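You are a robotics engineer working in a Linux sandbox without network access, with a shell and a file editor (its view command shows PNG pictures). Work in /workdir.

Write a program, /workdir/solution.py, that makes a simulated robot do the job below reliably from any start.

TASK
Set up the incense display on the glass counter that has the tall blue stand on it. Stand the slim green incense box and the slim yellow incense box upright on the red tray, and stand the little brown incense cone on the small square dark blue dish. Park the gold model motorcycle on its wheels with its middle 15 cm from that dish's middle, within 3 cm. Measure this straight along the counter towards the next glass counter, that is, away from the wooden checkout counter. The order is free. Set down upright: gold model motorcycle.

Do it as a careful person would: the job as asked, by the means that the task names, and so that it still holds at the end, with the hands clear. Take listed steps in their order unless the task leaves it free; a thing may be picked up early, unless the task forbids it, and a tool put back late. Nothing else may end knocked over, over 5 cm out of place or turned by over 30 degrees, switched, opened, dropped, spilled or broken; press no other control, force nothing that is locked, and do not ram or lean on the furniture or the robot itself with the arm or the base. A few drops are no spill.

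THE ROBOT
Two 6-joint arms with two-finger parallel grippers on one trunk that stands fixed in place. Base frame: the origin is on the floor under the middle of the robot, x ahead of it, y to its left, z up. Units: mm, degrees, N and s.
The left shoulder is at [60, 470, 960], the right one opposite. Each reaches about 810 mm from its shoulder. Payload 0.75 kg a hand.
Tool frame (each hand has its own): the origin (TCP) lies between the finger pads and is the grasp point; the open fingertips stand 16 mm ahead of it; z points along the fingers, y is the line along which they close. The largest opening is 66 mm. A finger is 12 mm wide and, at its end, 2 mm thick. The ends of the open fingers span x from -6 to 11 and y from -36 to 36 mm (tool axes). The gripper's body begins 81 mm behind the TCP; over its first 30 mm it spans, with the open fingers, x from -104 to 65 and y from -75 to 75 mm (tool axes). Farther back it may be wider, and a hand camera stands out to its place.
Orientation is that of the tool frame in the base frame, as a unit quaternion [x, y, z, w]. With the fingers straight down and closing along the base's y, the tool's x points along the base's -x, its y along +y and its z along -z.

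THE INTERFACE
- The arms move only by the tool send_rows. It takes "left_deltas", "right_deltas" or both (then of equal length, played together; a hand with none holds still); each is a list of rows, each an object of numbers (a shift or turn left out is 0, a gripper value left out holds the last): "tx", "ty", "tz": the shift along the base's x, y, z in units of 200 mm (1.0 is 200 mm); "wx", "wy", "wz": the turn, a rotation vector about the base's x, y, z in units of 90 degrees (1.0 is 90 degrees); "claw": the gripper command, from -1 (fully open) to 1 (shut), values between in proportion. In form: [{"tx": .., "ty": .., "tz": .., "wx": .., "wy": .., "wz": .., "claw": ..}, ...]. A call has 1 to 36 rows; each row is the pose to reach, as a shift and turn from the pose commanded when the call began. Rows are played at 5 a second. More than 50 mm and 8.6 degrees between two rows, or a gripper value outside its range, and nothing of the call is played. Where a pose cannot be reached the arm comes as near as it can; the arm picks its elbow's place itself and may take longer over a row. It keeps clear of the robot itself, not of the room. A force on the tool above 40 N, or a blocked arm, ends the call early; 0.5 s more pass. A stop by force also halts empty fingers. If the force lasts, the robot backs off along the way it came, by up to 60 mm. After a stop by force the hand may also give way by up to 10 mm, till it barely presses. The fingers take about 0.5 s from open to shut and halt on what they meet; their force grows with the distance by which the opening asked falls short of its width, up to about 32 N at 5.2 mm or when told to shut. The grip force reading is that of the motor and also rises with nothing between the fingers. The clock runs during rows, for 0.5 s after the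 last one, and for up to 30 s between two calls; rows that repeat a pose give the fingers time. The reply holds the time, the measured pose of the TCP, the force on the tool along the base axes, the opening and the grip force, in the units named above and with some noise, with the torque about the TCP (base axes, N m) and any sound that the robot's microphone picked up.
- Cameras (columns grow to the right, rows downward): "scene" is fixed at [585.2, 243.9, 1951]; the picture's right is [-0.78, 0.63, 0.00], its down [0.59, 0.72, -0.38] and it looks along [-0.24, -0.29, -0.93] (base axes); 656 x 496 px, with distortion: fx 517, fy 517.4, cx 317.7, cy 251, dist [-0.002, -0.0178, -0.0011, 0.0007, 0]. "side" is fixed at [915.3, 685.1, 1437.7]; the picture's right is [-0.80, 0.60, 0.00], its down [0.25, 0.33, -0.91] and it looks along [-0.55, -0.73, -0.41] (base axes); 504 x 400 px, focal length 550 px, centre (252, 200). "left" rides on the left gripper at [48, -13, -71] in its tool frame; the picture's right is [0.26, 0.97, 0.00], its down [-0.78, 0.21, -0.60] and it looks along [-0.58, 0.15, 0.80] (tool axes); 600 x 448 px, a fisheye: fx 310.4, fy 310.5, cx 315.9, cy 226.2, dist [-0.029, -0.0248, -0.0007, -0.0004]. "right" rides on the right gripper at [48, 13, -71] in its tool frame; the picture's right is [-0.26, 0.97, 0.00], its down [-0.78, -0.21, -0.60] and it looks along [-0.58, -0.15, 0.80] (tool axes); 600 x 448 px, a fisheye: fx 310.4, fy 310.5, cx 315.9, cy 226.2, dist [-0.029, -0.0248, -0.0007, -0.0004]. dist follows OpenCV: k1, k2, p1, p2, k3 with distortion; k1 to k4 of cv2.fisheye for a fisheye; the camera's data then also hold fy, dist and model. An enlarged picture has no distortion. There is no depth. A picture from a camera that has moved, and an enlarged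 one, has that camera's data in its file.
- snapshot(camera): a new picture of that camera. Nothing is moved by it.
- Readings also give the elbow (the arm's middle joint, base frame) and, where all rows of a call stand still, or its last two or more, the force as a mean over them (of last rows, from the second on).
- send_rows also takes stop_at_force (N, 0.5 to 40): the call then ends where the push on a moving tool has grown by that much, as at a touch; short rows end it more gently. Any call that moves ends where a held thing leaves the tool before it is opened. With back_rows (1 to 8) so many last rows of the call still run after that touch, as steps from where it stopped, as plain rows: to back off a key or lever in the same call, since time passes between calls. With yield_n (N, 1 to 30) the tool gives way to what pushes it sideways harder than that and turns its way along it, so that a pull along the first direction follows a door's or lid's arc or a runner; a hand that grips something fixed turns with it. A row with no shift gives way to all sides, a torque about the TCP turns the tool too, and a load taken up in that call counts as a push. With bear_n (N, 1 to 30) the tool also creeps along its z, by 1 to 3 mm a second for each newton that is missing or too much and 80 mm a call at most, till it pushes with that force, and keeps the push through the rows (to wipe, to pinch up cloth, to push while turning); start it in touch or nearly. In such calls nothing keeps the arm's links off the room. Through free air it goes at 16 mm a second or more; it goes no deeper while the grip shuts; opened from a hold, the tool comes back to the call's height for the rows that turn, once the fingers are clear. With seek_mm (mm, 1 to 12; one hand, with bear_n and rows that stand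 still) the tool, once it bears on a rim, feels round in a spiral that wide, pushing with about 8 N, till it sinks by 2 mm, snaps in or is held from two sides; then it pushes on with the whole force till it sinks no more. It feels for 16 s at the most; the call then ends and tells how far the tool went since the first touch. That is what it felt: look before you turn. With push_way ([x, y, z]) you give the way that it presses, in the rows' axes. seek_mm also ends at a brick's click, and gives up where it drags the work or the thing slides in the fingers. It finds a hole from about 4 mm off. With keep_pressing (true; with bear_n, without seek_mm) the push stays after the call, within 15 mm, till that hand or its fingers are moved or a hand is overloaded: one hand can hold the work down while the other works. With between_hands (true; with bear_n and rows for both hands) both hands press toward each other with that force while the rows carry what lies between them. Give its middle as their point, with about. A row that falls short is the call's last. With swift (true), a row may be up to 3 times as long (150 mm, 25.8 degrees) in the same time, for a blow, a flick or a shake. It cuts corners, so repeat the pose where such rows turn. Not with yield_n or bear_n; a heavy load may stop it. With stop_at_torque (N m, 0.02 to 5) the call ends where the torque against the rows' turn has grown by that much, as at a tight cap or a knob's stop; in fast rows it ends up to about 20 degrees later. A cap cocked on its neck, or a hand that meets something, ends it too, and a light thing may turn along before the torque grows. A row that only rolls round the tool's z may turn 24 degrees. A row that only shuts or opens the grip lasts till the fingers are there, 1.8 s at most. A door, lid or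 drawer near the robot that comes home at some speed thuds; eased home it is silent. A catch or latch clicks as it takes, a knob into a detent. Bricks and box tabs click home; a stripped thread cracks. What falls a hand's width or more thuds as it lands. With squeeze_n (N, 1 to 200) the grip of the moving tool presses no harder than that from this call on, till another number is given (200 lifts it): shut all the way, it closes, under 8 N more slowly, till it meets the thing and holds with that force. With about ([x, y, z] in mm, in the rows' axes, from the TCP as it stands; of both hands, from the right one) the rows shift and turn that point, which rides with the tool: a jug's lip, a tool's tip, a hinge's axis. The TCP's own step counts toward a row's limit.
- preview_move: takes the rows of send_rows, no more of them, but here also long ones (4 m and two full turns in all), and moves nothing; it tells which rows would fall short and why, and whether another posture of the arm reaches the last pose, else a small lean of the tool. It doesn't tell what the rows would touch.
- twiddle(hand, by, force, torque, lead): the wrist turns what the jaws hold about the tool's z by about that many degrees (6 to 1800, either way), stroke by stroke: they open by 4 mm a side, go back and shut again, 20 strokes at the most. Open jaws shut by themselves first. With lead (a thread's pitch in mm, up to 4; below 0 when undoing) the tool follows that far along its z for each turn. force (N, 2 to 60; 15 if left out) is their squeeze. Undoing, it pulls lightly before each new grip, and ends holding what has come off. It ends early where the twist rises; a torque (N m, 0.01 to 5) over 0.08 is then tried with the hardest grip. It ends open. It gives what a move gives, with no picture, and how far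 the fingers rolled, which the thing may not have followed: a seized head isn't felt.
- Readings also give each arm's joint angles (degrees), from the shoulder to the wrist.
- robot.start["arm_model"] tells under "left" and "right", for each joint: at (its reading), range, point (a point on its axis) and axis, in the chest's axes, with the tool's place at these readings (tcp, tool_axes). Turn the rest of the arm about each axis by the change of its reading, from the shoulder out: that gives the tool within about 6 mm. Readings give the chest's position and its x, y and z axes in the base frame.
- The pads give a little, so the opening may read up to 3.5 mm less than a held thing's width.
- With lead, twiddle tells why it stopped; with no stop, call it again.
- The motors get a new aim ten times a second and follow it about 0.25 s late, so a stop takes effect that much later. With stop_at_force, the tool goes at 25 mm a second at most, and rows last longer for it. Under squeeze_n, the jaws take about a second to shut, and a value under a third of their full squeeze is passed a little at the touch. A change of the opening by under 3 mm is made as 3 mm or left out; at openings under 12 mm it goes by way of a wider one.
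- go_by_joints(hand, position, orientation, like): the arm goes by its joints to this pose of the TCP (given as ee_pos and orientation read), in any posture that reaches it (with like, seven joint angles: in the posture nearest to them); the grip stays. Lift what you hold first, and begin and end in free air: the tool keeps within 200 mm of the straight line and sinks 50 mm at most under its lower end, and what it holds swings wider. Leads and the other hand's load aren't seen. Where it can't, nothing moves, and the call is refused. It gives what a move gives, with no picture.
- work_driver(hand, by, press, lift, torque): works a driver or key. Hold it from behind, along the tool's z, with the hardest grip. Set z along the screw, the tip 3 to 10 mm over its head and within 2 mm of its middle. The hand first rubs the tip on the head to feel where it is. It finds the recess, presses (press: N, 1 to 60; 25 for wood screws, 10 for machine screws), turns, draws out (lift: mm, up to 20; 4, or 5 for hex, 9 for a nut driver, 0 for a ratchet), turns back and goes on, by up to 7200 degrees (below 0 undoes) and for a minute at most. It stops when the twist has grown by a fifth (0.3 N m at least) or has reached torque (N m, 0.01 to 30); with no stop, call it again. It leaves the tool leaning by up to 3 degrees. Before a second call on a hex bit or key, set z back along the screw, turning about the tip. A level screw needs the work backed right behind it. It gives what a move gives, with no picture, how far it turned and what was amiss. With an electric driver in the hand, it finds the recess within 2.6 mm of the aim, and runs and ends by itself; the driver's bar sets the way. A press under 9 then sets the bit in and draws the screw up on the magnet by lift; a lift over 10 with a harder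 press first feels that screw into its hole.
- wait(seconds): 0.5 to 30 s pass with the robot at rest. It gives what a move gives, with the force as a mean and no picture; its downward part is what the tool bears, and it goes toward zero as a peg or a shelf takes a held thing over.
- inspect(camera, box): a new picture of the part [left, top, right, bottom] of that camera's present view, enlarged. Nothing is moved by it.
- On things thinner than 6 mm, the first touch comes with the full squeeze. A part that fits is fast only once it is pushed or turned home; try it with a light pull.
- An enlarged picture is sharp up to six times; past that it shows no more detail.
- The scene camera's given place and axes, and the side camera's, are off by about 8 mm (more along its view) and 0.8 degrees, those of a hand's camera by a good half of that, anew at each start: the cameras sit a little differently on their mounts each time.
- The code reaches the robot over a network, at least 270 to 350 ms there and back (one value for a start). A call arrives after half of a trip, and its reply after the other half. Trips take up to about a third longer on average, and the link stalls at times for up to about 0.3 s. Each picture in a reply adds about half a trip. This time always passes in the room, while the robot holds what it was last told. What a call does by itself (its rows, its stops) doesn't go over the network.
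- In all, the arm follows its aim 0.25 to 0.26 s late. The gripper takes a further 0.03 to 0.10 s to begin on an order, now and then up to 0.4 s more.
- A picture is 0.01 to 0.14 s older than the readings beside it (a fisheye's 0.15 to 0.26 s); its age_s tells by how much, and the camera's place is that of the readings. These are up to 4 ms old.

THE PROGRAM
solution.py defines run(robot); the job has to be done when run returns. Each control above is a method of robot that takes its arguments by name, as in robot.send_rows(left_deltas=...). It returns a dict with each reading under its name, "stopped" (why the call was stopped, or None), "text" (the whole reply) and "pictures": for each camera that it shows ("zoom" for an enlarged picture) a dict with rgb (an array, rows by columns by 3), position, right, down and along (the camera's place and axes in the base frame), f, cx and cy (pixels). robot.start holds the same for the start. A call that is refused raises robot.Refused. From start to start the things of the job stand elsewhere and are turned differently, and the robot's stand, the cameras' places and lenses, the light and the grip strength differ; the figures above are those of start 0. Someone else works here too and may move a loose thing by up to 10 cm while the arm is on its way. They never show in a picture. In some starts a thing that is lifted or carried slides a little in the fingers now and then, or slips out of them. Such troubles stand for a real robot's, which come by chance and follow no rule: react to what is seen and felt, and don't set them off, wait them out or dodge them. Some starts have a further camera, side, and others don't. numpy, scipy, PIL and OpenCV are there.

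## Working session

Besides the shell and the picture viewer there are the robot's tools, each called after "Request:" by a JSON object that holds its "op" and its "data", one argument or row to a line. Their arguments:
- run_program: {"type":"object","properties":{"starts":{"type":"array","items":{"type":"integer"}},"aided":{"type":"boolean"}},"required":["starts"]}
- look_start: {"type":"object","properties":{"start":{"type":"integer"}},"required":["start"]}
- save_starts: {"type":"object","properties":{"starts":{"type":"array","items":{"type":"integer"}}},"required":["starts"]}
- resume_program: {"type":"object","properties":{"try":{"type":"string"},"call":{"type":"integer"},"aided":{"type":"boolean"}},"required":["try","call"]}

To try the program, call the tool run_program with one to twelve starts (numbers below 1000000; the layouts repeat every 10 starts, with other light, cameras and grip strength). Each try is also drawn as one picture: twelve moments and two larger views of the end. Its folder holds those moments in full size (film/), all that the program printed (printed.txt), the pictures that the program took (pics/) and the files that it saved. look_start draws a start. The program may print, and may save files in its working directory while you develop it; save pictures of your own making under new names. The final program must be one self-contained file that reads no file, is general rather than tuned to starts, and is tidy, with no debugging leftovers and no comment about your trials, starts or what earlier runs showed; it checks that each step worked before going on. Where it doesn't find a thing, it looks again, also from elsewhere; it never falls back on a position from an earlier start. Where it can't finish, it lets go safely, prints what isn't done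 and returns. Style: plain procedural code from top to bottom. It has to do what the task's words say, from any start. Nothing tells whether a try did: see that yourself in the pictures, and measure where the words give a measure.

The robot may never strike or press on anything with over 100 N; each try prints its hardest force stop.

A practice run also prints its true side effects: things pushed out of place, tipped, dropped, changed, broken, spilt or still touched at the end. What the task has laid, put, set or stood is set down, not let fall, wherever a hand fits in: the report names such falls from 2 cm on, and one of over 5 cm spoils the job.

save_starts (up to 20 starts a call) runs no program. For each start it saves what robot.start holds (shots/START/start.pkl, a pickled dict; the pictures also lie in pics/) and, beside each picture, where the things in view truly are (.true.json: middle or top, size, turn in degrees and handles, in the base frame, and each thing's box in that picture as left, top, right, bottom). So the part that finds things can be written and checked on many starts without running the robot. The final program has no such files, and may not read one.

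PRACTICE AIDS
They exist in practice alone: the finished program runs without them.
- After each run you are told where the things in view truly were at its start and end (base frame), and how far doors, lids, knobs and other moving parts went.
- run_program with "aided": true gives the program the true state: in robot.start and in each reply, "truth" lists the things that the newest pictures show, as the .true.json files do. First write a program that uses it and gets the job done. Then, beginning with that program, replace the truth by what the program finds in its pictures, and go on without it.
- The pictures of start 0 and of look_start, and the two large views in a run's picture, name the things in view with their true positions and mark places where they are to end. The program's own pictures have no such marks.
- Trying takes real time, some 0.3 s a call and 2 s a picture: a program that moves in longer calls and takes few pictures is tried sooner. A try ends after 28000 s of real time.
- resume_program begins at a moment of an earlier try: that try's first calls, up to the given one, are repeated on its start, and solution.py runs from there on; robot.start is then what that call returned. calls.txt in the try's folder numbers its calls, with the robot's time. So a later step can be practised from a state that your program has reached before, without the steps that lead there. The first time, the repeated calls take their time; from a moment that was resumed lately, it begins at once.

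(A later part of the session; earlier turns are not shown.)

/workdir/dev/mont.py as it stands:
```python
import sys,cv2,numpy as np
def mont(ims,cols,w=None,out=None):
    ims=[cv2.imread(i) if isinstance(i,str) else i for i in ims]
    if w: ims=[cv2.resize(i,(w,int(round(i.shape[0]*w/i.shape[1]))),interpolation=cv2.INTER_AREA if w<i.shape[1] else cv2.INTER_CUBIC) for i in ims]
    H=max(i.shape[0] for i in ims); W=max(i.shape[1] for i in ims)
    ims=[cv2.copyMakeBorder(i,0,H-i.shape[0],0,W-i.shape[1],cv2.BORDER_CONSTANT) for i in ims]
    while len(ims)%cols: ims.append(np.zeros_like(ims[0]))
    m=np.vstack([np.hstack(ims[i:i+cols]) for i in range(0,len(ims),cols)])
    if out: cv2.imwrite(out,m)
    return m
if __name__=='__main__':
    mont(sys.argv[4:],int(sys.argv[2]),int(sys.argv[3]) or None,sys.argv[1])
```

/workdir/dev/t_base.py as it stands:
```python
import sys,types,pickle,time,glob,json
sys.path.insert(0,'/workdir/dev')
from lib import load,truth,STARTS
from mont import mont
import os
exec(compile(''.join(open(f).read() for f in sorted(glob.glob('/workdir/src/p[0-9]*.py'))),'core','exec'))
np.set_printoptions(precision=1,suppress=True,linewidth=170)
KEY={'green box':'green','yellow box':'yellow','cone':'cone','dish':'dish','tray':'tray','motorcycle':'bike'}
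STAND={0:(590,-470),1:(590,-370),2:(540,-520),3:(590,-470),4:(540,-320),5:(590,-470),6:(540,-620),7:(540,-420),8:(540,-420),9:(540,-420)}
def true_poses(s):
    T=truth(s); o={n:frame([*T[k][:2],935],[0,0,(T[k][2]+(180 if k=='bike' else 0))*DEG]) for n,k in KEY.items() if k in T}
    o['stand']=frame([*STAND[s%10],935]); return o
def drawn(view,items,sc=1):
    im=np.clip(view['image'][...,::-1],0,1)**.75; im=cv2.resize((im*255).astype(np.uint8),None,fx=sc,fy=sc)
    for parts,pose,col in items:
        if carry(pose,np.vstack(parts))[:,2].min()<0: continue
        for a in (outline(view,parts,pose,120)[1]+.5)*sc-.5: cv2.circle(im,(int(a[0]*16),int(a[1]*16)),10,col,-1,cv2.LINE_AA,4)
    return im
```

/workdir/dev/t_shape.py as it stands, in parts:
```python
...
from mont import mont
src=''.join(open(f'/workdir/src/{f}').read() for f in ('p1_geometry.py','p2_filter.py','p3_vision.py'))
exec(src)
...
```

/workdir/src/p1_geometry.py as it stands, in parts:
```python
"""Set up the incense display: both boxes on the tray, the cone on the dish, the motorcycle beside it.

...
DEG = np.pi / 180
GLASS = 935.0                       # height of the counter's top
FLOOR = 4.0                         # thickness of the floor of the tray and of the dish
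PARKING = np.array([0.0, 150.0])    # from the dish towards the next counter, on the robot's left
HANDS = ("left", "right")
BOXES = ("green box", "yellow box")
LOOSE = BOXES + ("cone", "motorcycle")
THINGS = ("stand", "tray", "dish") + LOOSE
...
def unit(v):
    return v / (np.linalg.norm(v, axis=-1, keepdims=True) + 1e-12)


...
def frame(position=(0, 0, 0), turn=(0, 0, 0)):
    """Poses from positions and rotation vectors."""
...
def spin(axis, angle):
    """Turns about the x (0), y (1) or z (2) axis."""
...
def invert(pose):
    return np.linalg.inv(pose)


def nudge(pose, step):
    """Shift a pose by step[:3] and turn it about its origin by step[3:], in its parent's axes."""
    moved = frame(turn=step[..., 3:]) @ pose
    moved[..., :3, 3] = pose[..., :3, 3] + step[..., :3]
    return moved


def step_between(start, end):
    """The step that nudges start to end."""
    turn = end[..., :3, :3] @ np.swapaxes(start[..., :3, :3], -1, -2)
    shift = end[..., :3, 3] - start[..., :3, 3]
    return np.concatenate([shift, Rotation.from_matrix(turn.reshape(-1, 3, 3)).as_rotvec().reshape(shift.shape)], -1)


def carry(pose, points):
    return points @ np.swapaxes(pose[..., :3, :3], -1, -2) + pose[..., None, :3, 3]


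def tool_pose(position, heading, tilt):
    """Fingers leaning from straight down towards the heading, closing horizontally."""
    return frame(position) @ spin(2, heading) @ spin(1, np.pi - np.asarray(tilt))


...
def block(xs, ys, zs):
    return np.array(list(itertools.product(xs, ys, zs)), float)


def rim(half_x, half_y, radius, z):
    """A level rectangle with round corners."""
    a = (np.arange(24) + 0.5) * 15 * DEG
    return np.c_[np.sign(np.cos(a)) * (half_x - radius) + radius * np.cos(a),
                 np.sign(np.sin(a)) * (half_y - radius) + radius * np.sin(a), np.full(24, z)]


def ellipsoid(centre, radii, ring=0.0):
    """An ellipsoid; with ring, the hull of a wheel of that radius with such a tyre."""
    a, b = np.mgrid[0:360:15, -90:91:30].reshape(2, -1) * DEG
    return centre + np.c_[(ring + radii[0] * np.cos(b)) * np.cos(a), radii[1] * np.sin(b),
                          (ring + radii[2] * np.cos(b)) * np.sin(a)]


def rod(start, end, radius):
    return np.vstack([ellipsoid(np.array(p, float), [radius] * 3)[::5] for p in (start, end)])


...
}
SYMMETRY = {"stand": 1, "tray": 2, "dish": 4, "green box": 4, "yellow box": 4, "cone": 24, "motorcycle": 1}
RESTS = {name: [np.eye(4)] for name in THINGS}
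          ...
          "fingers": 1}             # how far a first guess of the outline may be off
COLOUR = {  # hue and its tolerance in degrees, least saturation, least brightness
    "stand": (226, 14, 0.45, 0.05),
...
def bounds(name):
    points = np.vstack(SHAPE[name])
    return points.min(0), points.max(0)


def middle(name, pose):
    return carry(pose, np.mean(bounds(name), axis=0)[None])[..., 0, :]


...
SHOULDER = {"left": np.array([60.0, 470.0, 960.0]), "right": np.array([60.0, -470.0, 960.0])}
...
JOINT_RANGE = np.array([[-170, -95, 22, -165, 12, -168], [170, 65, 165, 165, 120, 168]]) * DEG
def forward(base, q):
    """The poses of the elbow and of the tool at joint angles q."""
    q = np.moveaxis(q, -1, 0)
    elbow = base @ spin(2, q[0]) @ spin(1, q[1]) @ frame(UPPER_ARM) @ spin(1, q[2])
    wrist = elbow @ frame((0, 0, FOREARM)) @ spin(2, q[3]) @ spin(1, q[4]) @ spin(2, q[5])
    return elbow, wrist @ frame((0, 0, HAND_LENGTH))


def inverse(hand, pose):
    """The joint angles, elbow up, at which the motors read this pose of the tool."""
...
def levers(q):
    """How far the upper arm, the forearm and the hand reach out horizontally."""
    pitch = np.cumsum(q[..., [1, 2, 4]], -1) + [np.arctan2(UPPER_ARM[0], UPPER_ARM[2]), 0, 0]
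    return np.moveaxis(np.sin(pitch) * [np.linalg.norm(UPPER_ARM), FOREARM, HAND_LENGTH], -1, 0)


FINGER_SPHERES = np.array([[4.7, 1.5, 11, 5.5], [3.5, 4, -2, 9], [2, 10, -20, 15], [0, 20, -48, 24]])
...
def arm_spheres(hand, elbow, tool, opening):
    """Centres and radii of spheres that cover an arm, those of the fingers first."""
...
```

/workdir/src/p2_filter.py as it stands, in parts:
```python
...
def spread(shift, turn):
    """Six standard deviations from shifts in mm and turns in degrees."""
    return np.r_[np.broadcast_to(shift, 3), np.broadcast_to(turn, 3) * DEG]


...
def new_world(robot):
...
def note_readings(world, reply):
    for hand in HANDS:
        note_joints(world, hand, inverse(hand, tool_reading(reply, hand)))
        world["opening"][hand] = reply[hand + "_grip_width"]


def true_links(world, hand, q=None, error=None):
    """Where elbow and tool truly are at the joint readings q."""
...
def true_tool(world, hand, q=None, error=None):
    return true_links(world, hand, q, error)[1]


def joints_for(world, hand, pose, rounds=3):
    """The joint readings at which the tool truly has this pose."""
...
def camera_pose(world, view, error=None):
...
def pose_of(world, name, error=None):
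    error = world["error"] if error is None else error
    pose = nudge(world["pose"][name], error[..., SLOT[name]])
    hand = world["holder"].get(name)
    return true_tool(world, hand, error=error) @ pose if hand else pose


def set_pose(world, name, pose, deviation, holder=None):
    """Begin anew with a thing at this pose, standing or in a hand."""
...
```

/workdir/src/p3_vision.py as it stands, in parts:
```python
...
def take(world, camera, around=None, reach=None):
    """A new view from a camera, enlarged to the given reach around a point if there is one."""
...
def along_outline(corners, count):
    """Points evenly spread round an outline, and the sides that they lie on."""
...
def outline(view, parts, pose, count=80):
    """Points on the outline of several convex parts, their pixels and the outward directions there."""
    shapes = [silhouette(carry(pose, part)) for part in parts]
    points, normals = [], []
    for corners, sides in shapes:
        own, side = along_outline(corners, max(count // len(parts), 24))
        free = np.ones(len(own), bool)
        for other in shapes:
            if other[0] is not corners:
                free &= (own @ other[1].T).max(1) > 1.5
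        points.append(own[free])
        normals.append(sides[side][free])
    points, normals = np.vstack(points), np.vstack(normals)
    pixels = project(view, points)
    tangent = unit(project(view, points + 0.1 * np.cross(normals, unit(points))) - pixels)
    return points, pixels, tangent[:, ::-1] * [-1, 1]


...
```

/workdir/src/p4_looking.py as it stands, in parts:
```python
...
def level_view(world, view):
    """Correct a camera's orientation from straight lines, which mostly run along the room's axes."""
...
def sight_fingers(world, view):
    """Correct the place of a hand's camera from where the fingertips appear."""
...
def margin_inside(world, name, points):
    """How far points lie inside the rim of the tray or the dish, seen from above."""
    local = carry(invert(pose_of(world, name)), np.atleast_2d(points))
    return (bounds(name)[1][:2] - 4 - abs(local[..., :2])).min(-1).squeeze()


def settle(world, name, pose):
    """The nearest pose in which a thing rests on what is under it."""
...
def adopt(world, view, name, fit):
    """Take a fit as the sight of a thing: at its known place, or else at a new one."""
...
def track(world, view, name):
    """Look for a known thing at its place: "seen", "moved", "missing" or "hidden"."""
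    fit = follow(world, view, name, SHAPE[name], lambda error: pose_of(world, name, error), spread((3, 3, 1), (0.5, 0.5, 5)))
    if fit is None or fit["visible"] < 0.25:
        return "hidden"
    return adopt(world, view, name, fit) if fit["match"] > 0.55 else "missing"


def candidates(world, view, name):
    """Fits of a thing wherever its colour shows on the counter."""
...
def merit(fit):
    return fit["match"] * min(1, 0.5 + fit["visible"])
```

View /workdir/v/a.png

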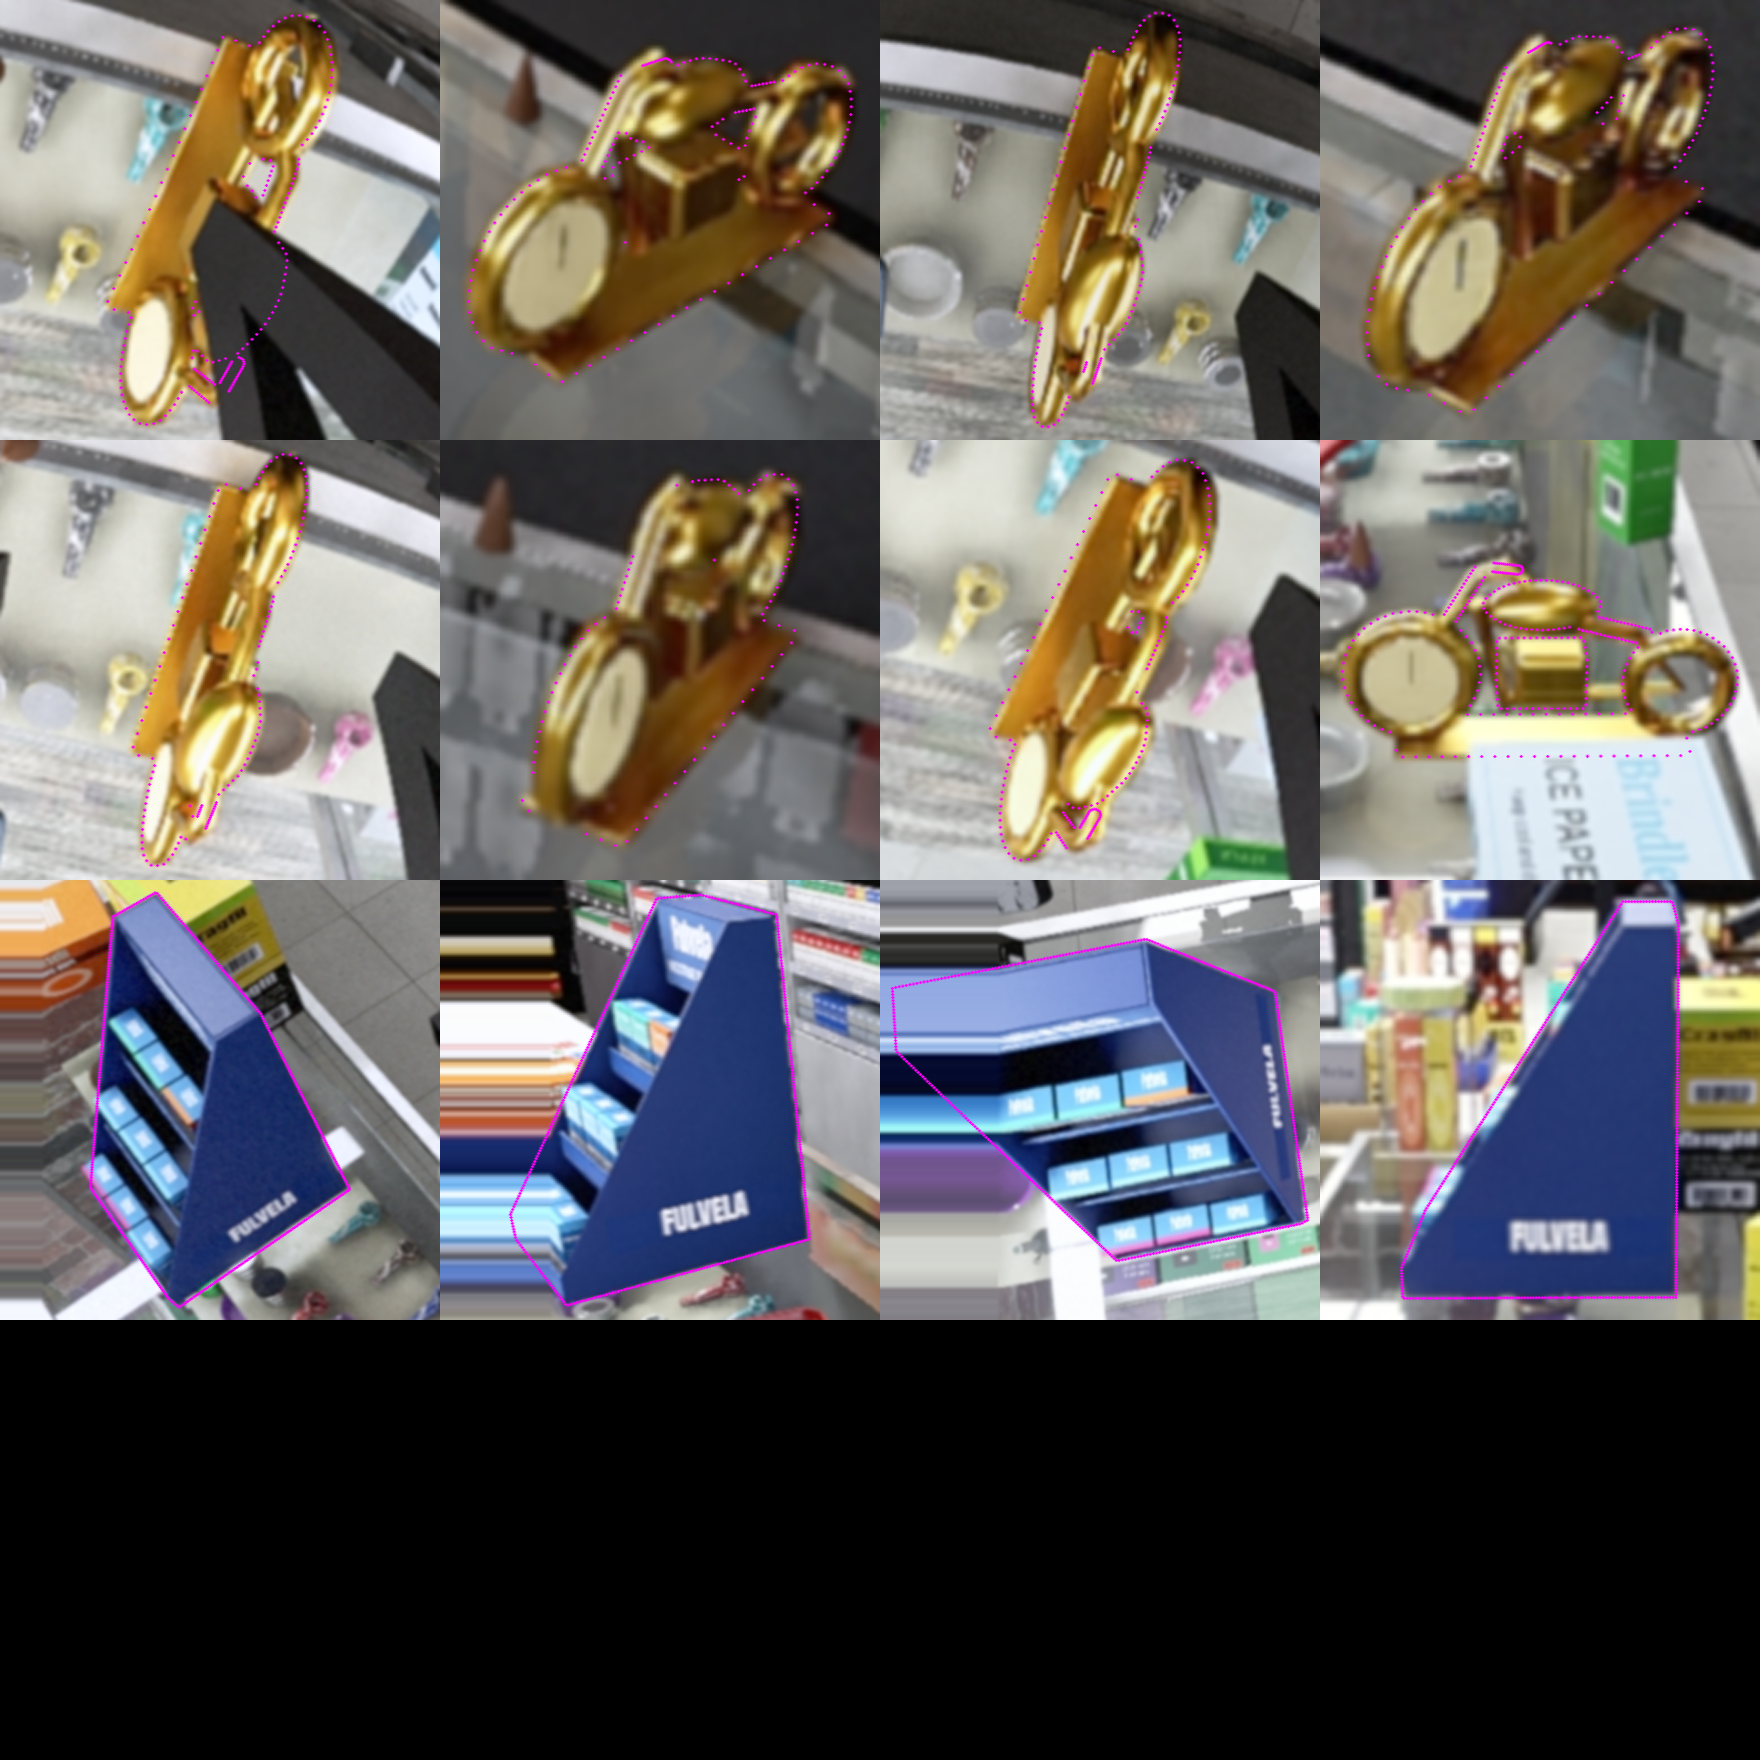

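```bash
cd /workdir/src && df -h /workdir | tail -1 && python3 - <<'EOF'
s=open('p1_geometry.py').read()
a=s.index('def rod('); b=s.index('SYMMETRY')
s=s[:a]+'''def outset(profile, half_y):
    """A flat part from its corners (x, z)."""
    return np.array([(x, y, z) for x, z in profile for y in (-half_y, half_y)], float)


BOX = [block((-19.6, 19.6), (-19.6, 19.6), (0, 140))]
SHAPE = {   # convex parts, with the origin under the middle of the foot
    "stand": [outset([(-130, 0), (130, 0), (130, 30), (-81, 350), (-130, 350)], 100)],
    "tray": [np.r_[rim(130.3, 85.3, 21.5, 17.2), rim(126.5, 81.5, 18, 0)]],
    "dish": [np.r_[rim(29.7, 29.7, 10.5, 8), rim(28, 28, 9, 0)]],
    "green box": BOX,
    "yellow box": BOX,
    "cone": [np.r_[rim(8.6, 8.6, 8.6, 0), rim(1.6, 1.6, 1.6, 30.5)]],
    "motorcycle": [block((-79.5, 79.5), (-18.6, 18.6), (0, 3.3)),
                   ellipsoid([-75.2, 0, 34.6], [7, 5.8, 7], 24.6), ellipsoid([71.2, 0, 40], [7, 5.5, 7], 30.8),
                   ellipsoid([1, 0, 81.6], [32, 14, 13]),
                   outset([(-75, 3), (71, 3), (59, 67), (35, 107), (12, 106), (-55, 66), (-75, 50)], 3)],
}
'''+s[b:]
open('p1_geometry.py','w').write(s)
s=open('p3_vision.py').read()
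s=s.replace('''    points, normals = [], []
    for corners, sides in shapes:
        own, side = along_outline(corners, max(count // len(parts), 24))
''','''    lengths = [np.linalg.norm(unit(corners) - np.roll(unit(corners), 1, 0), axis=1).sum() for corners, _ in shapes]
    points, normals = [], []
    for (corners, sides), length in zip(shapes, lengths):
        own, side = along_outline(corners, int(count * length / max(lengths)) + 1)
''')
open('p3_vision.py','w').write(s)
EOF
cat >> p4_looking.py <<'EOF'
def search(world, view, name):
    """Find a thing anywhere in a view; what a fixed camera shows is checked in an enlarged picture."""
    fits = [(fit, view) for fit in sorted(candidates(world, view, name), key=merit, reverse=True)]
    if view["camera"] not in HANDS and name not in ("stand", "tray"):
        places = [middle(name, camera_pose(world, view) @ fit["pose"]) for fit, _ in fits if merit(fit) > 0.3]
        fits = []
        for i, place in enumerate(places):
            if all(np.linalg.norm(place - earlier) > 25 for earlier in places[:i]):
                close = take(world, view["camera"], place, 0.6 * np.ptp(bounds(name), axis=0).max() + 45)
                fits += [(fit, close) for fit in candidates(world, close, name)]
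                if any(merit(fit) > 0.85 for fit, _ in fits):
                    break
    fit, view = max(fits, key=lambda pair: merit(pair[0]), default=(None, None))
    if fit is None or merit(fit) < SURE[name]:
        return "missing"
    return adopt(world, view, name, fit)


def study(world, view, last=None):
    """Calibrate from a view and look for each known thing in it, the one that matters most last."""
    if view["camera"] in HANDS:
        sight_fingers(world, view)
    level_view(world, view)
    names = [name for name in THINGS if name in world["pose"] and world["holder"][name] in (None, view["camera"])]
    return {name: track(world, view, name) for name in sorted(names, key=lambda name: name == last)}


def forget(world, name):
    world["pose"].pop(name, None)
    world["holder"].pop(name, None)


def survey(world, view):
    """Bring the picture of the counter up to date from one view; gives the things that have changed."""
    states = study(world, view)
    changed = {name for name, state in states.items() if state == "moved"}
    for name in THINGS:
        if states.get(name, "missing") == "missing" and not world["holder"].get(name):
            state = search(world, view, name)
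            if state == "missing" and view["camera"] == "scene" and name != "stand":
                forget(world, name)
            if state != "seen":
                changed.add(name)
    return changed


EOF
sed -i 's/^COLOUR = {/SURE = {"stand": 0.55, "tray": 0.7, "dish": 0.75, "green box": 0.7, "yellow box": 0.7, "cone": 0.75, "motorcycle": 0.55}\nCOLOUR = {/' p1_geometry.py
cat > p5_planning.py <<'EOF'
# ---------------------------------------------------------------- planning

GRASP = {   # the point held (thing's frame), its depth in the fingers, the opening around it, the squeeze, the best tilt
    "green box": ((0, 0, 102), 8, 66, 8, 30),
    "yellow box": ((0, 0, 102), 8, 66, 8, 30),
    "cone": ((0, 0, 7), 15, 40, 6, 15),
    "motorcycle": ((0, 0, 52), 8, 62, 25, 12),
}
BLOCKS = {name: [bounds(name)] for name in THINGS}
BLOCKS["motorcycle"] = [((-107, -19, 0), (0, 19, 68)), ((0, -19, 0), (109, 19, 78)), ((-30, -14, 0), (55, 14, 107))]
STAND_OFF = 120.0       # the hand comes and goes along its fingers over this distance
LIFT = 32.0             # things are carried this high, so that a slip does no harm
HOPELESS = 200.0        # the cost from which on a move isn't made


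def obstacles(world, names):
    """The blocks of these things, as poses of their middles and half sizes."""
    return [(pose_of(world, name) @ frame(np.add(low, high) / 2), np.subtract(high, low) / 2)
            for name in names if name in world["pose"] and not world["holder"][name] for low, high in BLOCKS[name]]


def furniture(world):
    """The counter, and the goods that may stand on it on either side of the things of the job."""
    standing = [name for name in world["pose"] if not world["holder"][name]]
    world["left end"] = max([world.get("left end", -np.inf)] + [pose_of(world, name)[1, 3] + 80 for name in standing])
    left = max(world["left end"], pose_of(world, "dish")[1, 3] + PARKING[1] + 60) if "dish" in standing else world["left end"]
    spans = [((200, -2000, 0), (1000, 2000, GLASS)), ((200, left, 0), (1000, 2000, GLASS + 72))]
    if "stand" in standing:
        spans.append(((300, -2000, 0), (1000, pose_of(world, "stand")[1, 3] - 100, GLASS + 400)))
    return [(frame(np.add(low, high) / 2), np.subtract(high, low) / 2) for low, high in spans]


def clearance(centres, radii, blocks):
    """The smallest gap between some spheres and some blocks."""
    gap = np.full(centres.shape[:-2], 100.0)
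    for pose, half in blocks:
        beyond = abs((centres - pose[:3, 3]) @ pose[:3, :3]) - half
        distance = np.sqrt((np.maximum(beyond, 0) ** 2).sum(-1)) + np.minimum(beyond.max(-1), 0)
        gap = np.minimum(gap, (distance - radii).min(-1))
    return gap


def thing_spheres(name, pose):
    """Spheres that fill a thing."""
    grids = [block(*(np.linspace(a + 8, b - 8, int((b - a) / 30) + 2) for a, b in zip(low, high)))
             for low, high in BLOCKS[name]]
    return carry(pose, np.vstack(grids)), 8.0


def crowding(gap, wanted=25.0):
    return (np.maximum(wanted - gap, 0) / 7) ** 2 + HOPELESS * (gap < 0) + 10 * np.maximum(-gap, 0)


def strain(q):
    """The cost of a posture near or beyond the joints' limits."""
    margin = np.minimum(q - JOINT_RANGE[0], JOINT_RANGE[1] - q).min(-1) / DEG
    return (np.maximum(15 - margin, 0) / 5) ** 2 + HOPELESS * (margin < 0) + 0.5 * q[..., 3] ** 2


def backed(pose, distance):
    return pose @ frame(np.multiply.outer(distance, [0, 0, -1.0]))


def raised(pose, height):
    return frame(np.multiply.outer(height, [0, 0, 1.0])) @ pose


def visit_cost(world, hand, name, tools, things, stand_off):
    """What it costs to hold a thing with each tool pose, to lift it, and to come or go empty.

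    Also gives the spheres that the hand then sweeps.
    """
    stops = np.stack([backed(tools, share * stand_off) for share in (0, 0.4, 1)] + [raised(tools, LIFT)], 1)
    q = joints_for(world, hand, stops, 1)
    cost = strain(q).max(1)
    fit = cost < HOPELESS
    centres, radii = arm_spheres(hand, true_links(world, hand, q[fit])[0], stops[fit], GRASP[name][2])
    fingers = 2 * len(FINGER_SPHERES)
    counter, *goods = furniture(world)
    others = goods + obstacles(world, [other for other in ("stand",) + LOOSE if other != name])
    ground = [counter] + obstacles(world, ("tray", "dish"))
    tips = np.isin(np.arange(len(radii)) % len(FINGER_SPHERES), (0, 1)) & (np.arange(len(radii)) < fingers)
    own = carry(invert(things[fit]), centres[:, 0, fingers:])
    own_blocks = [(frame(np.add(low, high) / 2), np.subtract(high, low) / 2) for low, high in BLOCKS[name]]
    cost[fit] += crowding(clearance(centres, radii, others).min(1))
    cost[fit] += crowding(clearance(centres[..., ~tips, :], radii[~tips], ground).min(1), 15)
    cost[fit] += crowding(clearance(own, radii[fingers:], own_blocks), 15)
    cost[fit] += crowding(clearance(*thing_spheres(name, things[fit]), others), 35)
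    swept = np.full((len(tools), 4 * len(radii), 3), 1e4)
    swept[fit] = centres.reshape(len(centres), 4 * len(radii), 3)
    return cost, (swept, np.tile(radii, 4))


def grasps(name, pose):
    """Poses of the tool, in the thing's frame, that take it as it stands; and how awkward each is."""
    point, depth, _, _, best_tilt = GRASP[name]
    faces = max(SYMMETRY[name], 2)
    headings = np.arctan2(pose[1, 0], pose[0, 0]) + np.arange(faces) * 2 * np.pi / faces
    heading, tilt = np.array(list(itertools.product(headings, np.arange(0, 66, 6) * DEG))).T
    tools = tool_pose(carry(pose, np.array([point])), heading, tilt) @ frame((-6.5, 0, -depth))
    return invert(pose) @ tools, ((tilt / DEG - best_tilt) / 20) ** 2


def goals(world, name):
    """Poses in which a thing would stand where it belongs, and how undesirable each is."""
    yaws = np.arange(0, 360, 15) * DEG
    if name in BOXES:
        spots = carry(pose_of(world, "tray"), block(np.linspace(-86, 86, 9), np.linspace(-41, 41, 5), [FLOOR]))
        costs = (np.maximum(55 - margin_inside(world, "tray", spots), 0) / 12) ** 2
    else:
        spots = pose_of(world, "dish")[None, :3, 3] + ([0, 0, FLOOR] if name == "cone" else [*PARKING, 0])
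        costs = np.zeros(1)
    spots[:, 2] = GLASS + (0 if name == "motorcycle" else FLOOR)
    poses = (frame(spots)[:, None] @ spin(2, yaws)).reshape(-1, 4, 4)
    costs = np.repeat(costs, len(yaws))
    if name == "motorcycle":
        costs += 20 * np.sin(yaws) ** 2 + crowding(clearance(*thing_spheres(name, poses), obstacles(world, ("tray", "dish"))))
    return poses, costs


def best_placing(world, hand, name, holds, hold_costs, poses, pose_costs):
    """The cheapest pair of a hold and a goal, as (cost, hold, goal); a first box leaves room for the second."""
    i, j = np.indices((len(holds), len(poses))).reshape(2, -1)
    tools = poses[j] @ holds[i]
    near = strain(inverse(hand, tools)) < HOPELESS
    if not near.any():
        return np.inf, None, None
    i, j, tools = i[near], j[near], tools[near]
    cost, (swept, radii) = visit_cost(world, hand, name, tools, poses[j], 0.7 * STAND_OFF)
    cost += pose_costs[j]
    total = cost + hold_costs[i]
    if name in BOXES and not any(in_place(world, other) for other in BOXES if other != name):
        spots, spot = np.unique(poses[j, :3, 3], axis=0, return_inverse=True)
        good = np.concatenate([np.flatnonzero(spot == k)[cost[spot == k].argsort()[:4]] for k in range(len(spots))])
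        for k, place in enumerate(spots):
            gap = np.minimum(clearance(swept[good], radii, [(frame(place + [0, 0, 70]), np.array([25, 25, 70]))]),
                             np.linalg.norm(poses[j[good], :3, 3] - place, axis=1) - 60)
            total[spot == k] += min((cost[good] + crowding(gap)).min(), 40)
    best = total.argmin()
    return total[best], holds[i[best]], poses[j[best]]


def plan_transfer(world, name):
    """The cheapest way to bring a thing to its place, as (cost, hand, hold, goal)."""
    pose = pose_of(world, name)
    holds, awkward = grasps(name, pose)
    plans = [(np.inf, None, None, None)]
    for hand in HANDS:
        cost = awkward + visit_cost(world, hand, name, pose @ holds, np.broadcast_to(pose, holds.shape), STAND_OFF)[0]
        usable = cost < min(HOPELESS, cost.min() + 30)
        if usable.any():
            total, hold, goal = best_placing(world, hand, name, holds[usable], cost[usable], *goals(world, name))
            plans.append((total, hand, hold, goal))
    return min(plans, key=lambda plan: plan[0])


def sweep(hand, start, end, bends, count):
    """Tool poses that swing round the shoulder from start to end, bent aside at three knots."""
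    share = np.linspace(0, 1, count)
    ends = np.array([start[:3, 3], end[:3, 3]]) - SHOULDER[hand]
    bearings = np.arctan2(ends[:, 1], ends[:, 0])
    bearing, radius, height = (np.interp(share, [0, 1], v) for v in (bearings, np.hypot(ends[:, 0], ends[:, 1]), ends[:, 2]))
    first, last = spin(2, -bearings) @ np.array([start, end])
    poses = spin(2, bearing) @ frame(turn=np.outer(share, step_between(first, last)[3:])) @ first
    poses[:, :3, 3] = SHOULDER[hand] + np.c_[radius * np.cos(bearing), radius * np.sin(bearing), height]
    knots = np.array([np.interp(share, [0, 0.2, 0.5, 0.8, 1], row) for row in np.eye(5)[1:4]]).T
    return frame(knots @ bends) @ poses


def route(world, hand, end):
    """Tool poses that lead to end clear of everything, or None; what is held stays low."""
    start, held = true_tool(world, hand), held_by(world, hand)
    blocks = furniture(world) + obstacles(world, THINGS)

    def judge(bends):
        poses = sweep(hand, start, end, bends, 21)
        q = joints_for(world, hand, poses, 1)
        gap = clearance(*arm_spheres(hand, true_links(world, hand, q)[0], poses, world["opening"][hand]), blocks)
        cost = crowding(gap - np.minimum(gap[:, :1], gap[:, -1:]).clip(max=1) + 1, 35) + strain(q)
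        if held:
            gap = clearance(*thing_spheres(held, poses @ invert(start) @ pose_of(world, held)), blocks[1:])
            cost += crowding(gap - gap[:, :1].clip(max=1) + 1, 20) + (abs(poses[..., 2, 3] - end[2, 3]) / 10) ** 2 / 4
        length = np.linalg.norm(np.diff(poses[..., :3, 3], axis=1), axis=2).sum(1)
        return cost.max(1) + cost.mean(1) + length / 100

    random = np.random.default_rng(0)
    best = np.zeros((3, 3))
    for size in (90, 60, 40, 20, 10):
        bends = best + size * (random.normal(size=(60, 1, 3)) + 0.6 * random.normal(size=(60, 3, 3))) * [1, 1, 0.3 if held else 1]
        bends[0] = best
        cost = judge(bends)
        best = bends[cost.argmin()]
    return sweep(hand, start, end, best, 101) if cost.min() < 1.5 * HOPELESS else None


def held_by(world, hand):
    return next((name for name, holder in world["holder"].items() if holder == hand), None)


def in_place(world, name):
    """Whether a thing stands upright where the job wants it."""
    base = "tray" if name in BOXES else "dish"
    if name not in world["pose"] or base not in world["pose"] or world["holder"][name]:
        return False
    pose = pose_of(world, name)
    if pose[2, 2] < 0.98:
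        return False
    if name == "motorcycle":
        return np.linalg.norm(pose[:2, 3] - pose_of(world, "dish")[:2, 3] - PARKING) < 17
    foot = SHAPE[name][0][SHAPE[name][0][:, 2] == 0]
    return margin_inside(world, base, carry(pose, foot)).min() > 2


EOF
cat > p6_moving.py <<'EOF'
# ---------------------------------------------------------------- moving

class Setback(Exception):
    """A step didn't work as planned."""


def trailing(q, slack):
    """How far the command has to lead the joints: gravity, and friction on the side of the slack."""
    upper, fore, tool = levers(q)
    load = (upper + fore + 0.4 * tool) / 500
    lead = 0.85 * slack * [0.12, 0.2, 0.48, 0.07, 0.21, 0.15]
    lead[:, 1] += load * (0.85 * slack[:, 1] - 1.4)
    return lead * DEG


def send(world, hand, rows, **options):
    reply = world["robot"].send_rows(**{hand + "_deltas": rows}, **options)
    note_readings(world, reply)
    if reply["stopped"]:
        world["slack"][hand] = np.zeros(6)
        raise Setback(reply["stopped"])


def drive(world, hand, path, pace):
    """Take the arm along a path of joint readings at pace mm a row, easing in and out."""
    path = np.vstack([world["joints"][hand], path])
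    poses = forward(frame(SHOULDER[hand]), path)[1]
    steps = step_between(poses[:-1], poses[1:])
    way = np.r_[0, np.cumsum(np.maximum(np.linalg.norm(steps[:, :3], axis=1), 250 * np.linalg.norm(steps[:, 3:], axis=1)))]
    count = int(np.ceil(way[-1] / pace + 1e-6))
    speed = np.minimum(np.minimum(np.arange(count + 2), np.arange(count + 2)[::-1]) + 1, 3.0) if count > 2 else np.ones(count)
    stations = np.cumsum(speed) / speed.sum() * way[-1]
    targets = np.stack([np.interp(stations, way, column) for column in path.T], 1)
    for first in range(0, len(targets), 34):
        q = np.vstack([targets[first - 1] if first else path[0], targets[first:first + 34]])
        slack = [world["slack"][hand]]
        for step in np.diff(q, axis=0):
            slack.append(np.clip(slack[-1] + np.clip(step / (0.1 * DEG), -1.2, 1.2), -1, 1))
        aims = forward(frame(SHOULDER[hand]), q + trailing(q, np.array(slack)))[1]
        rows = step_between(aims[0], aims[1:]) / np.repeat([200, np.pi / 2], 3)
        world["slack"][hand] = slack[-1]
        send(world, hand, [dict(zip(("tx", "ty", "tz", "wx", "wy", "wz"), map(float, row))) for row in (*rows, rows[-1])])


def go_straight(world, hand, pose, pace=10):
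    start = true_tool(world, hand)
    line = nudge(start, np.outer(np.linspace(0.05, 1, 20), step_between(start, pose)))
    drive(world, hand, joints_for(world, hand, line), pace)


def miss(world, hand, pose):
    return step_between(true_tool(world, hand), pose)[:3]


def go_exactly(world, hand, pose, tolerance):
    """Go straight to a pose and correct what the soft joints leave."""
    for _ in range(5):
        go_straight(world, hand, pose, 8)
        if np.linalg.norm(miss(world, hand, pose)) < tolerance:
            return


def go_round(world, hand, pose):
    poses = route(world, hand, pose)
    if poses is None:
        raise Setback("no clear way")
    drive(world, hand, joints_for(world, hand, poses[1:]), 14 if held_by(world, hand) else 24)


def set_opening(world, hand, opening, squeeze=200):
    send(world, hand, [{"claw": 1 - opening / 33}] * 2, squeeze_n=squeeze)


def resting_pose(hand):
    side = np.sign(SHOULDER[hand][1])
    return tool_pose(SHOULDER[hand] + [115, -40 * side, 200], -20 * DEG * side, 0)


def lookout_pose(hand):
    side = np.sign(SHOULDER[hand][1])
    return tool_pose([230, 190 * side, 1190], 5 * DEG * side, 18 * DEG)


def swing_to(world, hand, pose):
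    """Move by the joints, in the free space on the robot's side of the counter."""
    drive(world, hand, np.linspace(world["joints"][hand], inverse(hand, pose), 30)[1:], 28)


EOF
cat > p7_job.py <<'EOF'
# ---------------------------------------------------------------- the job

def look_around(world, thorough=False):
    """With both arms at rest, find every thing: from above, from the side, then with the hands' cameras."""
    survey(world, take(world, "scene"))
    if "side" in world["gains"] and len(world["pose"]) < len(THINGS):
        survey(world, take(world, "side"))
    for hand in HANDS[::-1]:
        if thorough or len(world["pose"]) < len(THINGS):
            swing_to(world, hand, lookout_pose(hand))
            survey(world, take(world, hand))
            swing_to(world, hand, resting_pose(hand))


def check_target(world, hand, name):
    """Look at a thing that the hand is about to take."""
    before = pose_of(world, name)
    state = study(world, take(world, hand), name)[name]
    if state == "missing":
        forget(world, name)
        raise Setback("the %s isn't where it was" % name)
    if state == "moved" and np.linalg.norm(step_between(before, pose_of(world, name))[:3]) > 15:
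        raise Setback("the %s has been moved" % name)


def check_hold(world, hand, name):
    """Make sure that the thing is still in the hand, and see how it sits there."""
    if world["opening"][hand] < 5:
        raise Setback("the %s isn't in the hand" % name)
    set_pose(world, name, pose_of(world, name), IN_HAND, hand)
    return study(world, take(world, hand), name)


def pick_up(world, hand, name, hold):
    _, _, opening, squeeze, _ = GRASP[name]
    world["retreat"] = None
    go_round(world, hand, backed(pose_of(world, name) @ hold, STAND_OFF))
    check_target(world, hand, name)
    if survey(world, take(world, "scene")):
        raise Setback("something has been moved")
    go_exactly(world, hand, backed(pose_of(world, name) @ hold, 50), 6)
    check_target(world, hand, name)
    if opening < 66:
        set_opening(world, hand, opening)
    go_exactly(world, hand, backed(pose_of(world, name) @ hold, 10), 3)
    check_target(world, hand, name)
    go_exactly(world, hand, pose_of(world, name) @ hold, 2.5)
    set_opening(world, hand, 0, squeeze)
    pose = pose_of(world, name)
    across = true_tool(world, hand)[:3, 1]
    pose[:3, 3] -= across * (across @ (carry(pose, np.array([GRASP[name][0]]))[0] - true_tool(world, hand)[:3, 3]))
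    set_pose(world, name, pose, IN_HAND, hand)
    if world["opening"][hand] < 5:
        raise Setback("the fingers closed on nothing")
    go_exactly(world, hand, raised(true_tool(world, hand), LIFT), 6)
    check_hold(world, hand, name)


def tool_for(world, hand, name, goal):
    """The pose of the tool that brings the held thing to the goal."""
    return goal @ invert(pose_of(world, name)) @ true_tool(world, hand)


def put_down(world, hand, name):
    base = "tray" if name in BOXES else "dish"
    for _ in range(4):
        hold = tool_for(world, hand, name, np.eye(4))
        cost, _, goal = best_placing(world, hand, name, hold[None], np.zeros(1), *goals(world, name))
        if cost > HOPELESS:
            raise Setback("the place of the %s is out of reach" % name)
        relative = invert(pose_of(world, base)) @ goal
        go_round(world, hand, raised(goal @ hold, LIFT - FLOOR))
        states = check_hold(world, hand, name)
        if not survey(world, take(world, "scene")) and states[base] != "moved":
            break
    goal = settle(world, name, pose_of(world, base) @ relative)
    go_exactly(world, hand, raised(tool_for(world, hand, name, goal), 9), 3)
    check_hold(world, hand, name)
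    tool = tool_for(world, hand, name, goal)
    go_straight(world, hand, raised(tool, -2), 3)
    if miss(world, hand, tool)[2] < -1:
        go_straight(world, hand, raised(true_tool(world, hand), miss(world, hand, tool)[2] - 1.5), 3)


def let_go(world, hand):
    """Open the fingers, draw them back and bring the arm to rest."""
    name = held_by(world, hand)
    if name:
        set_pose(world, name, settle(world, name, pose_of(world, name)), spread((5, 5, 0.3), (0.15, 0.15, 5)))
        set_opening(world, hand, GRASP[name][2])
    tool = true_tool(world, hand)
    if tool[2, 3] < GLASS + 170:
        go_straight(world, hand, backed(tool, 0.7 * STAND_OFF))
    set_opening(world, hand, 66)
    go_round(world, hand, resting_pose(hand))


def next_transfer(world):
    """The first of the things left that can be moved with ease, or else the least troublesome."""
    plans = []
    for name in LOOSE:
        if name in world["pose"] and ("tray" if name in BOXES else "dish") in world["pose"] and not in_place(world, name):
            plans.append((*plan_transfer(world, name), name))
    return min(plans, key=lambda plan: plan[0] + 6 * max(LOOSE.index(plan[-1]) - 1, 0), default=(np.inf,) + (None,) * 4)


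def run(robot):
    world = new_world(robot)
    for hand in HANDS:
        swing_to(world, hand, resting_pose(hand))
    look_around(world, thorough=True)
    for _ in range(12):
        cost, hand, hold, _, name = next_transfer(world)
        if cost > HOPELESS:
            break
        try:
            pick_up(world, hand, name, hold)
            put_down(world, hand, name)
        except Setback as setback:
            print("Trying again:", setback)
        let_go(world, hand)
        look_around(world)
    undone = [name for name in LOOSE if not in_place(world, name)]
    print("Not in place: " + ", ".join(undone) if undone else "The display is set up.")
EOF
cd ../dev && cat > t6.py <<'EOF'
from t_base import *
def setup(s):
    d=load(s); w=new_world(types.SimpleNamespace(start=d)); T=true_poses(s)
    for n in T: set_pose(w,n,T[n],spread(.4,.1))
    for h in HANDS: w['joints'][h]=inverse(h,resting_pose(h))
    return w
def ht(T): return '%4.0f/%2.0f'%(np.arctan2(-T[0,1],T[1,1])/DEG,np.arccos(-T[2,2])/DEG)
if __name__=='__main__':
  for h in HANDS: print(inverse(h,resting_pose(h))/DEG,inverse(h,lookout_pose(h))/DEG)
  for s in range(10):
    w=setup(s); print('layout',s)
    for k in range(5):
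        t0=time.time(); c,h,hold,goal,n=next_transfer(w); t1=time.time()
        if c>HOPELESS: break
        a=pose_of(w,n)@hold; b=goal@hold; R=[]
        for T,hd in ((backed(a,STAND_OFF),None),(raised(b,LIFT-4),h),(resting_pose(h),None)):
            if hd: w['joints'][h]=joints_for(w,h,a); set_pose(w,n,pose_of(w,n),IN_HAND,h); w['joints'][h]=joints_for(w,h,raised(a,LIFT))
            r=route(w,h,T); R.append('None' if r is None else '%.0f/%.0f'%(np.linalg.norm(np.diff(r[:,:3,3],axis=0),axis=1).sum(),r[:,2,3].max()-max(r[0,2,3],r[-1,2,3])))
            w['joints'][h]=joints_for(w,h,T)
            if hd: set_pose(w,n,goal,spread(.4,.1)); w['joints'][h]=joints_for(w,h,backed(b,84))
        print('  %-11s %5s cost %5.1f'%(n,h,c),ht(a),ht(b),goal[:2,3],joints_for(w,h,b)[1:5]/DEG,R,'%.1fs %.1fs'%(t1-t0,time.time()-t1))
    if not all(in_place(w,n) for n in LOOSE): print('  UNDONE',c)
EOF
python3 t6.py
```

```text
/dev/vda        252G  2.0G   80G   3% /
[-19.2 -40.1 104.   -0.  116.1   0.8] [-69.2  -5.9  73.2  18.1 106.8 -68. ]
[ 19.2 -40.1 104.    0.  116.1  -0.8] [ 69.2  -5.9  73.2 -18.1 106.8  68. ]
layout 0
  green box   right cost   2.0   41/54   30/54 [630.9 -55.4] [41.4 44.2 -9.6 41. ] ['354/0', '293/8', '532/0'] 0.7s 1.3s
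  yellow box  right cost   0.4   29/42   30/42 [ 631.5 -143.8] [36.3 47.3  0.3 54.4] ['216/0', '303/6', '491/4'] 0.4s 1.2s
  cone         left cost   0.1   -2/18  -30/18 [526. 130.] [34.2 60.1  2.3 67.9] ['320/0', '175/5', '461/0'] 0.2s 1.0s
  motorcycle   left cost   0.2   -0/12   -0/12 [526. 280.] [22.6 71.7  5.  74.8] ['267/0', '132/0', '385/0'] 0.0s 1.5s
layout 1
  yellow box  right cost   1.1   30/48   45/48 [598.7 -55.1] [38.2 46.7  9.5 47.8] ['243/0', '291/17', '560/0'] 1.1s 1.2s
  green box   right cost   2.0   72/30   15/30 [ 553.3 -138.9] [ 30.7  52.3 -11.8  69.4] ['424/10', '161/5', '492/0'] 0.7s 1.1s
  cone         left cost   0.1  -56/18    0/18 [467.  86.] [34.3 59.9 13.8 74. ] ['492/0', '160/8', '469/0'] 0.2s 1.0s
  motorcycle   left cost   7.6   -0/12   -0/12 [467. 236.] [16.1 81.5  6.7 72.3] ['301/0', '106/0', '358/0'] 0.0s 1.4s
layout 2
  green box   right cost   1.7   74/54   30/54 [644.4 -77.7] [40.6 45.6 -6.4 40. ] ['410/0', '293/7', '524/0'] 0.8s 1.1s
  yellow box  right cost   0.1   79/30   30/30 [ 559.1 -120.2] [33.5 47.4 -3.2 69.2] ['284/0', '187/6', '457/0'] 0.4s 1.1s
  cone         left cost   0.5  -13/18  -30/18 [547. 150.] [35.6 57.6  1.2 68.8] ['305/0', '269/6', '465/0'] 0.2s 1.0s
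  motorcycle   left cost   7.6   -0/12   -0/12 [547. 300.] [25.2 67.6  4.3 76. ] ['252/0', '189/1', '394/0'] 0.0s 1.4s
layout 3
  green box   right cost   2.8   27/60   30/60 [ 711.3 -154.1] [42.9 45.   8.8 32.6] ['442/0', '419/8', '572/0'] 0.4s 1.1s
  yellow box  right cost   1.0   59/48   30/48 [ 631.5 -121.8] [34.6 53.2 -1.9 44.3] ['266/0', '249/2', '508/0'] 0.2s 1.1s
  cone         left cost   4.0  -13/48  -15/48 [636. 131.] [37.  66.2 27.4 33.6] ['448/0', '116/6', '518/0'] 0.1s 1.0s
  motorcycle   left cost   2.8   -0/30   -0/30 [636. 281.] [33.1 58.5 12.2 60.7] ['260/0', '192/0', '456/0'] 0.0s 1.4s
layout 4
  yellow box  right cost   2.2  -14/54   30/54 [552.8  10.5] [ 37.7  50.9 -23.1  41.3] ['398/0', '297/11', '571/0'] 1.1s 1.1s
  green box   right cost   1.2   86/48   -0/48 [ 568.5 -117.5] [ 30.3  60.5 -38.2  57.4] ['493/0', '293/8', '576/0'] 0.6s 1.1s
  cone         left cost   0.3  -18/18  -15/18 [549. 164.] [34.8 59.   6.2 69.2] ['336/0', '169/5', '472/0'] 0.2s 1.0s
  motorcycle   left cost   7.6   -0/12   -0/12 [549. 314.] [24.5 68.6  4.  75.5] ['291/0', '135/0', '394/0'] 0.0s 1.4s
layout 5
  green box   right cost   5.7   -4/54   45/54 [587.  -23.9] [36.6 52.8  8.4 37.1] ['275/0', '274/7', '515/0'] 0.7s 1.1s
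  yellow box  right cost   0.1   -0/30   30/30 [ 564.6 -151. ] [29.8 53.8 -1.5 66.4] ['230/0', '216/5', '460/0'] 0.5s 1.1s
  cone         left cost   0.7  -60/30   45/30 [455. 147.] [33.  65.3 29.9 85.6] ['415/0', '162/5', '429/0'] 0.3s 0.9s
  motorcycle   left cost   7.6   -0/12   -0/12 [455. 297.] [ 8.5 92.3  5.6 68.5] ['324/0', '78/0', '316/0'] 0.0s 1.5s
layout 6
  yellow box  right cost   1.5  -42/48   15/48 [ 714.2 -295.6] [36.8 49.2  0.1 45.9] ['212/0', '368/20', '496/0'] 0.8s 1.2s
  green box   right cost   0.0    6/30   15/30 [ 633.4 -266.2] [33.2 48.  -2.9 68.9] ['313/0', '143/5', '452/0'] 0.3s 1.2s
  cone        right cost   0.6   42/30   45/30 [ 510. -102.] [26.6 76.2  4.7 47.5] ['485/0', '84/5', '446/0'] 0.1s 1.0s
  motorcycle   left cost   6.6   -0/36   -0/36 [510.  48.] [39.8 49.  29.5 69.7] ['459/0', '119/0', '491/0'] 0.0s 1.5s
layout 7
  green box   right cost   2.2   83/42   15/42 [ 610.3 -138.7] [ 33.5  52.1 -16.3  55.3] ['330/0', '328/9', '516/0'] 0.7s 1.2s
  yellow box  right cost   4.4  -28/54   30/54 [594.3  -9.1] [ 42.4  42.5 -16.6  43.2] ['303/0', '288/13', '546/0'] 0.2s 1.2s
  cone         left cost   1.3   38/36  -30/36 [599. 152.] [32.2 68.9  0.6 42.8] ['359/0', '423/3', '479/0'] 0.1s 1.0s
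  motorcycle   left cost   7.8   -0/18   -0/18 [599. 302.] [32.  57.3  6.1 73.8] ['251/0', '276/0', '435/0'] 0.0s 1.5s
layout 8
  green box   right cost   0.4   58/42   45/42 [541.5 -50. ] [30.9 56.6  4.3 50.7] ['447/0', '276/5', '492/0'] 1.4s 1.2s
  yellow box  right cost   0.1  -22/30   30/30 [ 532.4 -144.8] [23.9 63.5 -3.1 62.8] ['281/0', '198/9', '466/7'] 0.6s 1.2s
  cone         left cost   0.0  -39/18  -30/18 [549. 151.] [35.9 57.1  1.1 69. ] ['247/0', '219/0', '461/0'] 0.3s 1.0s
  motorcycle   left cost   0.2   -0/12   -0/12 [549. 301.] [25.5 67.   4.3 76.2] ['227/0', '173/0', '396/0'] 0.0s 1.5s
layout 9
  green box   right cost   2.9   12/48   -0/48 [ 653. -174.] [ 38.7  46.  -29.7  56.4] ['377/0', '251/11', '543/0'] 0.8s 1.2s
  cone         left cost   0.2  -42/24  -30/24 [553. 132.] [34.2 61.4  2.4 60.5] ['363/0', '170/6', '471/0'] 0.4s 1.0s
  yellow box  right cost   6.7  -27/60    0/60 [ 585.8 -181.8] [ 20.5  82.9 -59.   40. ] ['305/0', '175/9', '457/0'] 0.2s 1.2s
  motorcycle   left cost   0.2   -0/12   -0/12 [553. 282.] [28.  63.   4.6 77.9] ['271/0', '128/0', '406/0'] 0.0s 1.5s
```

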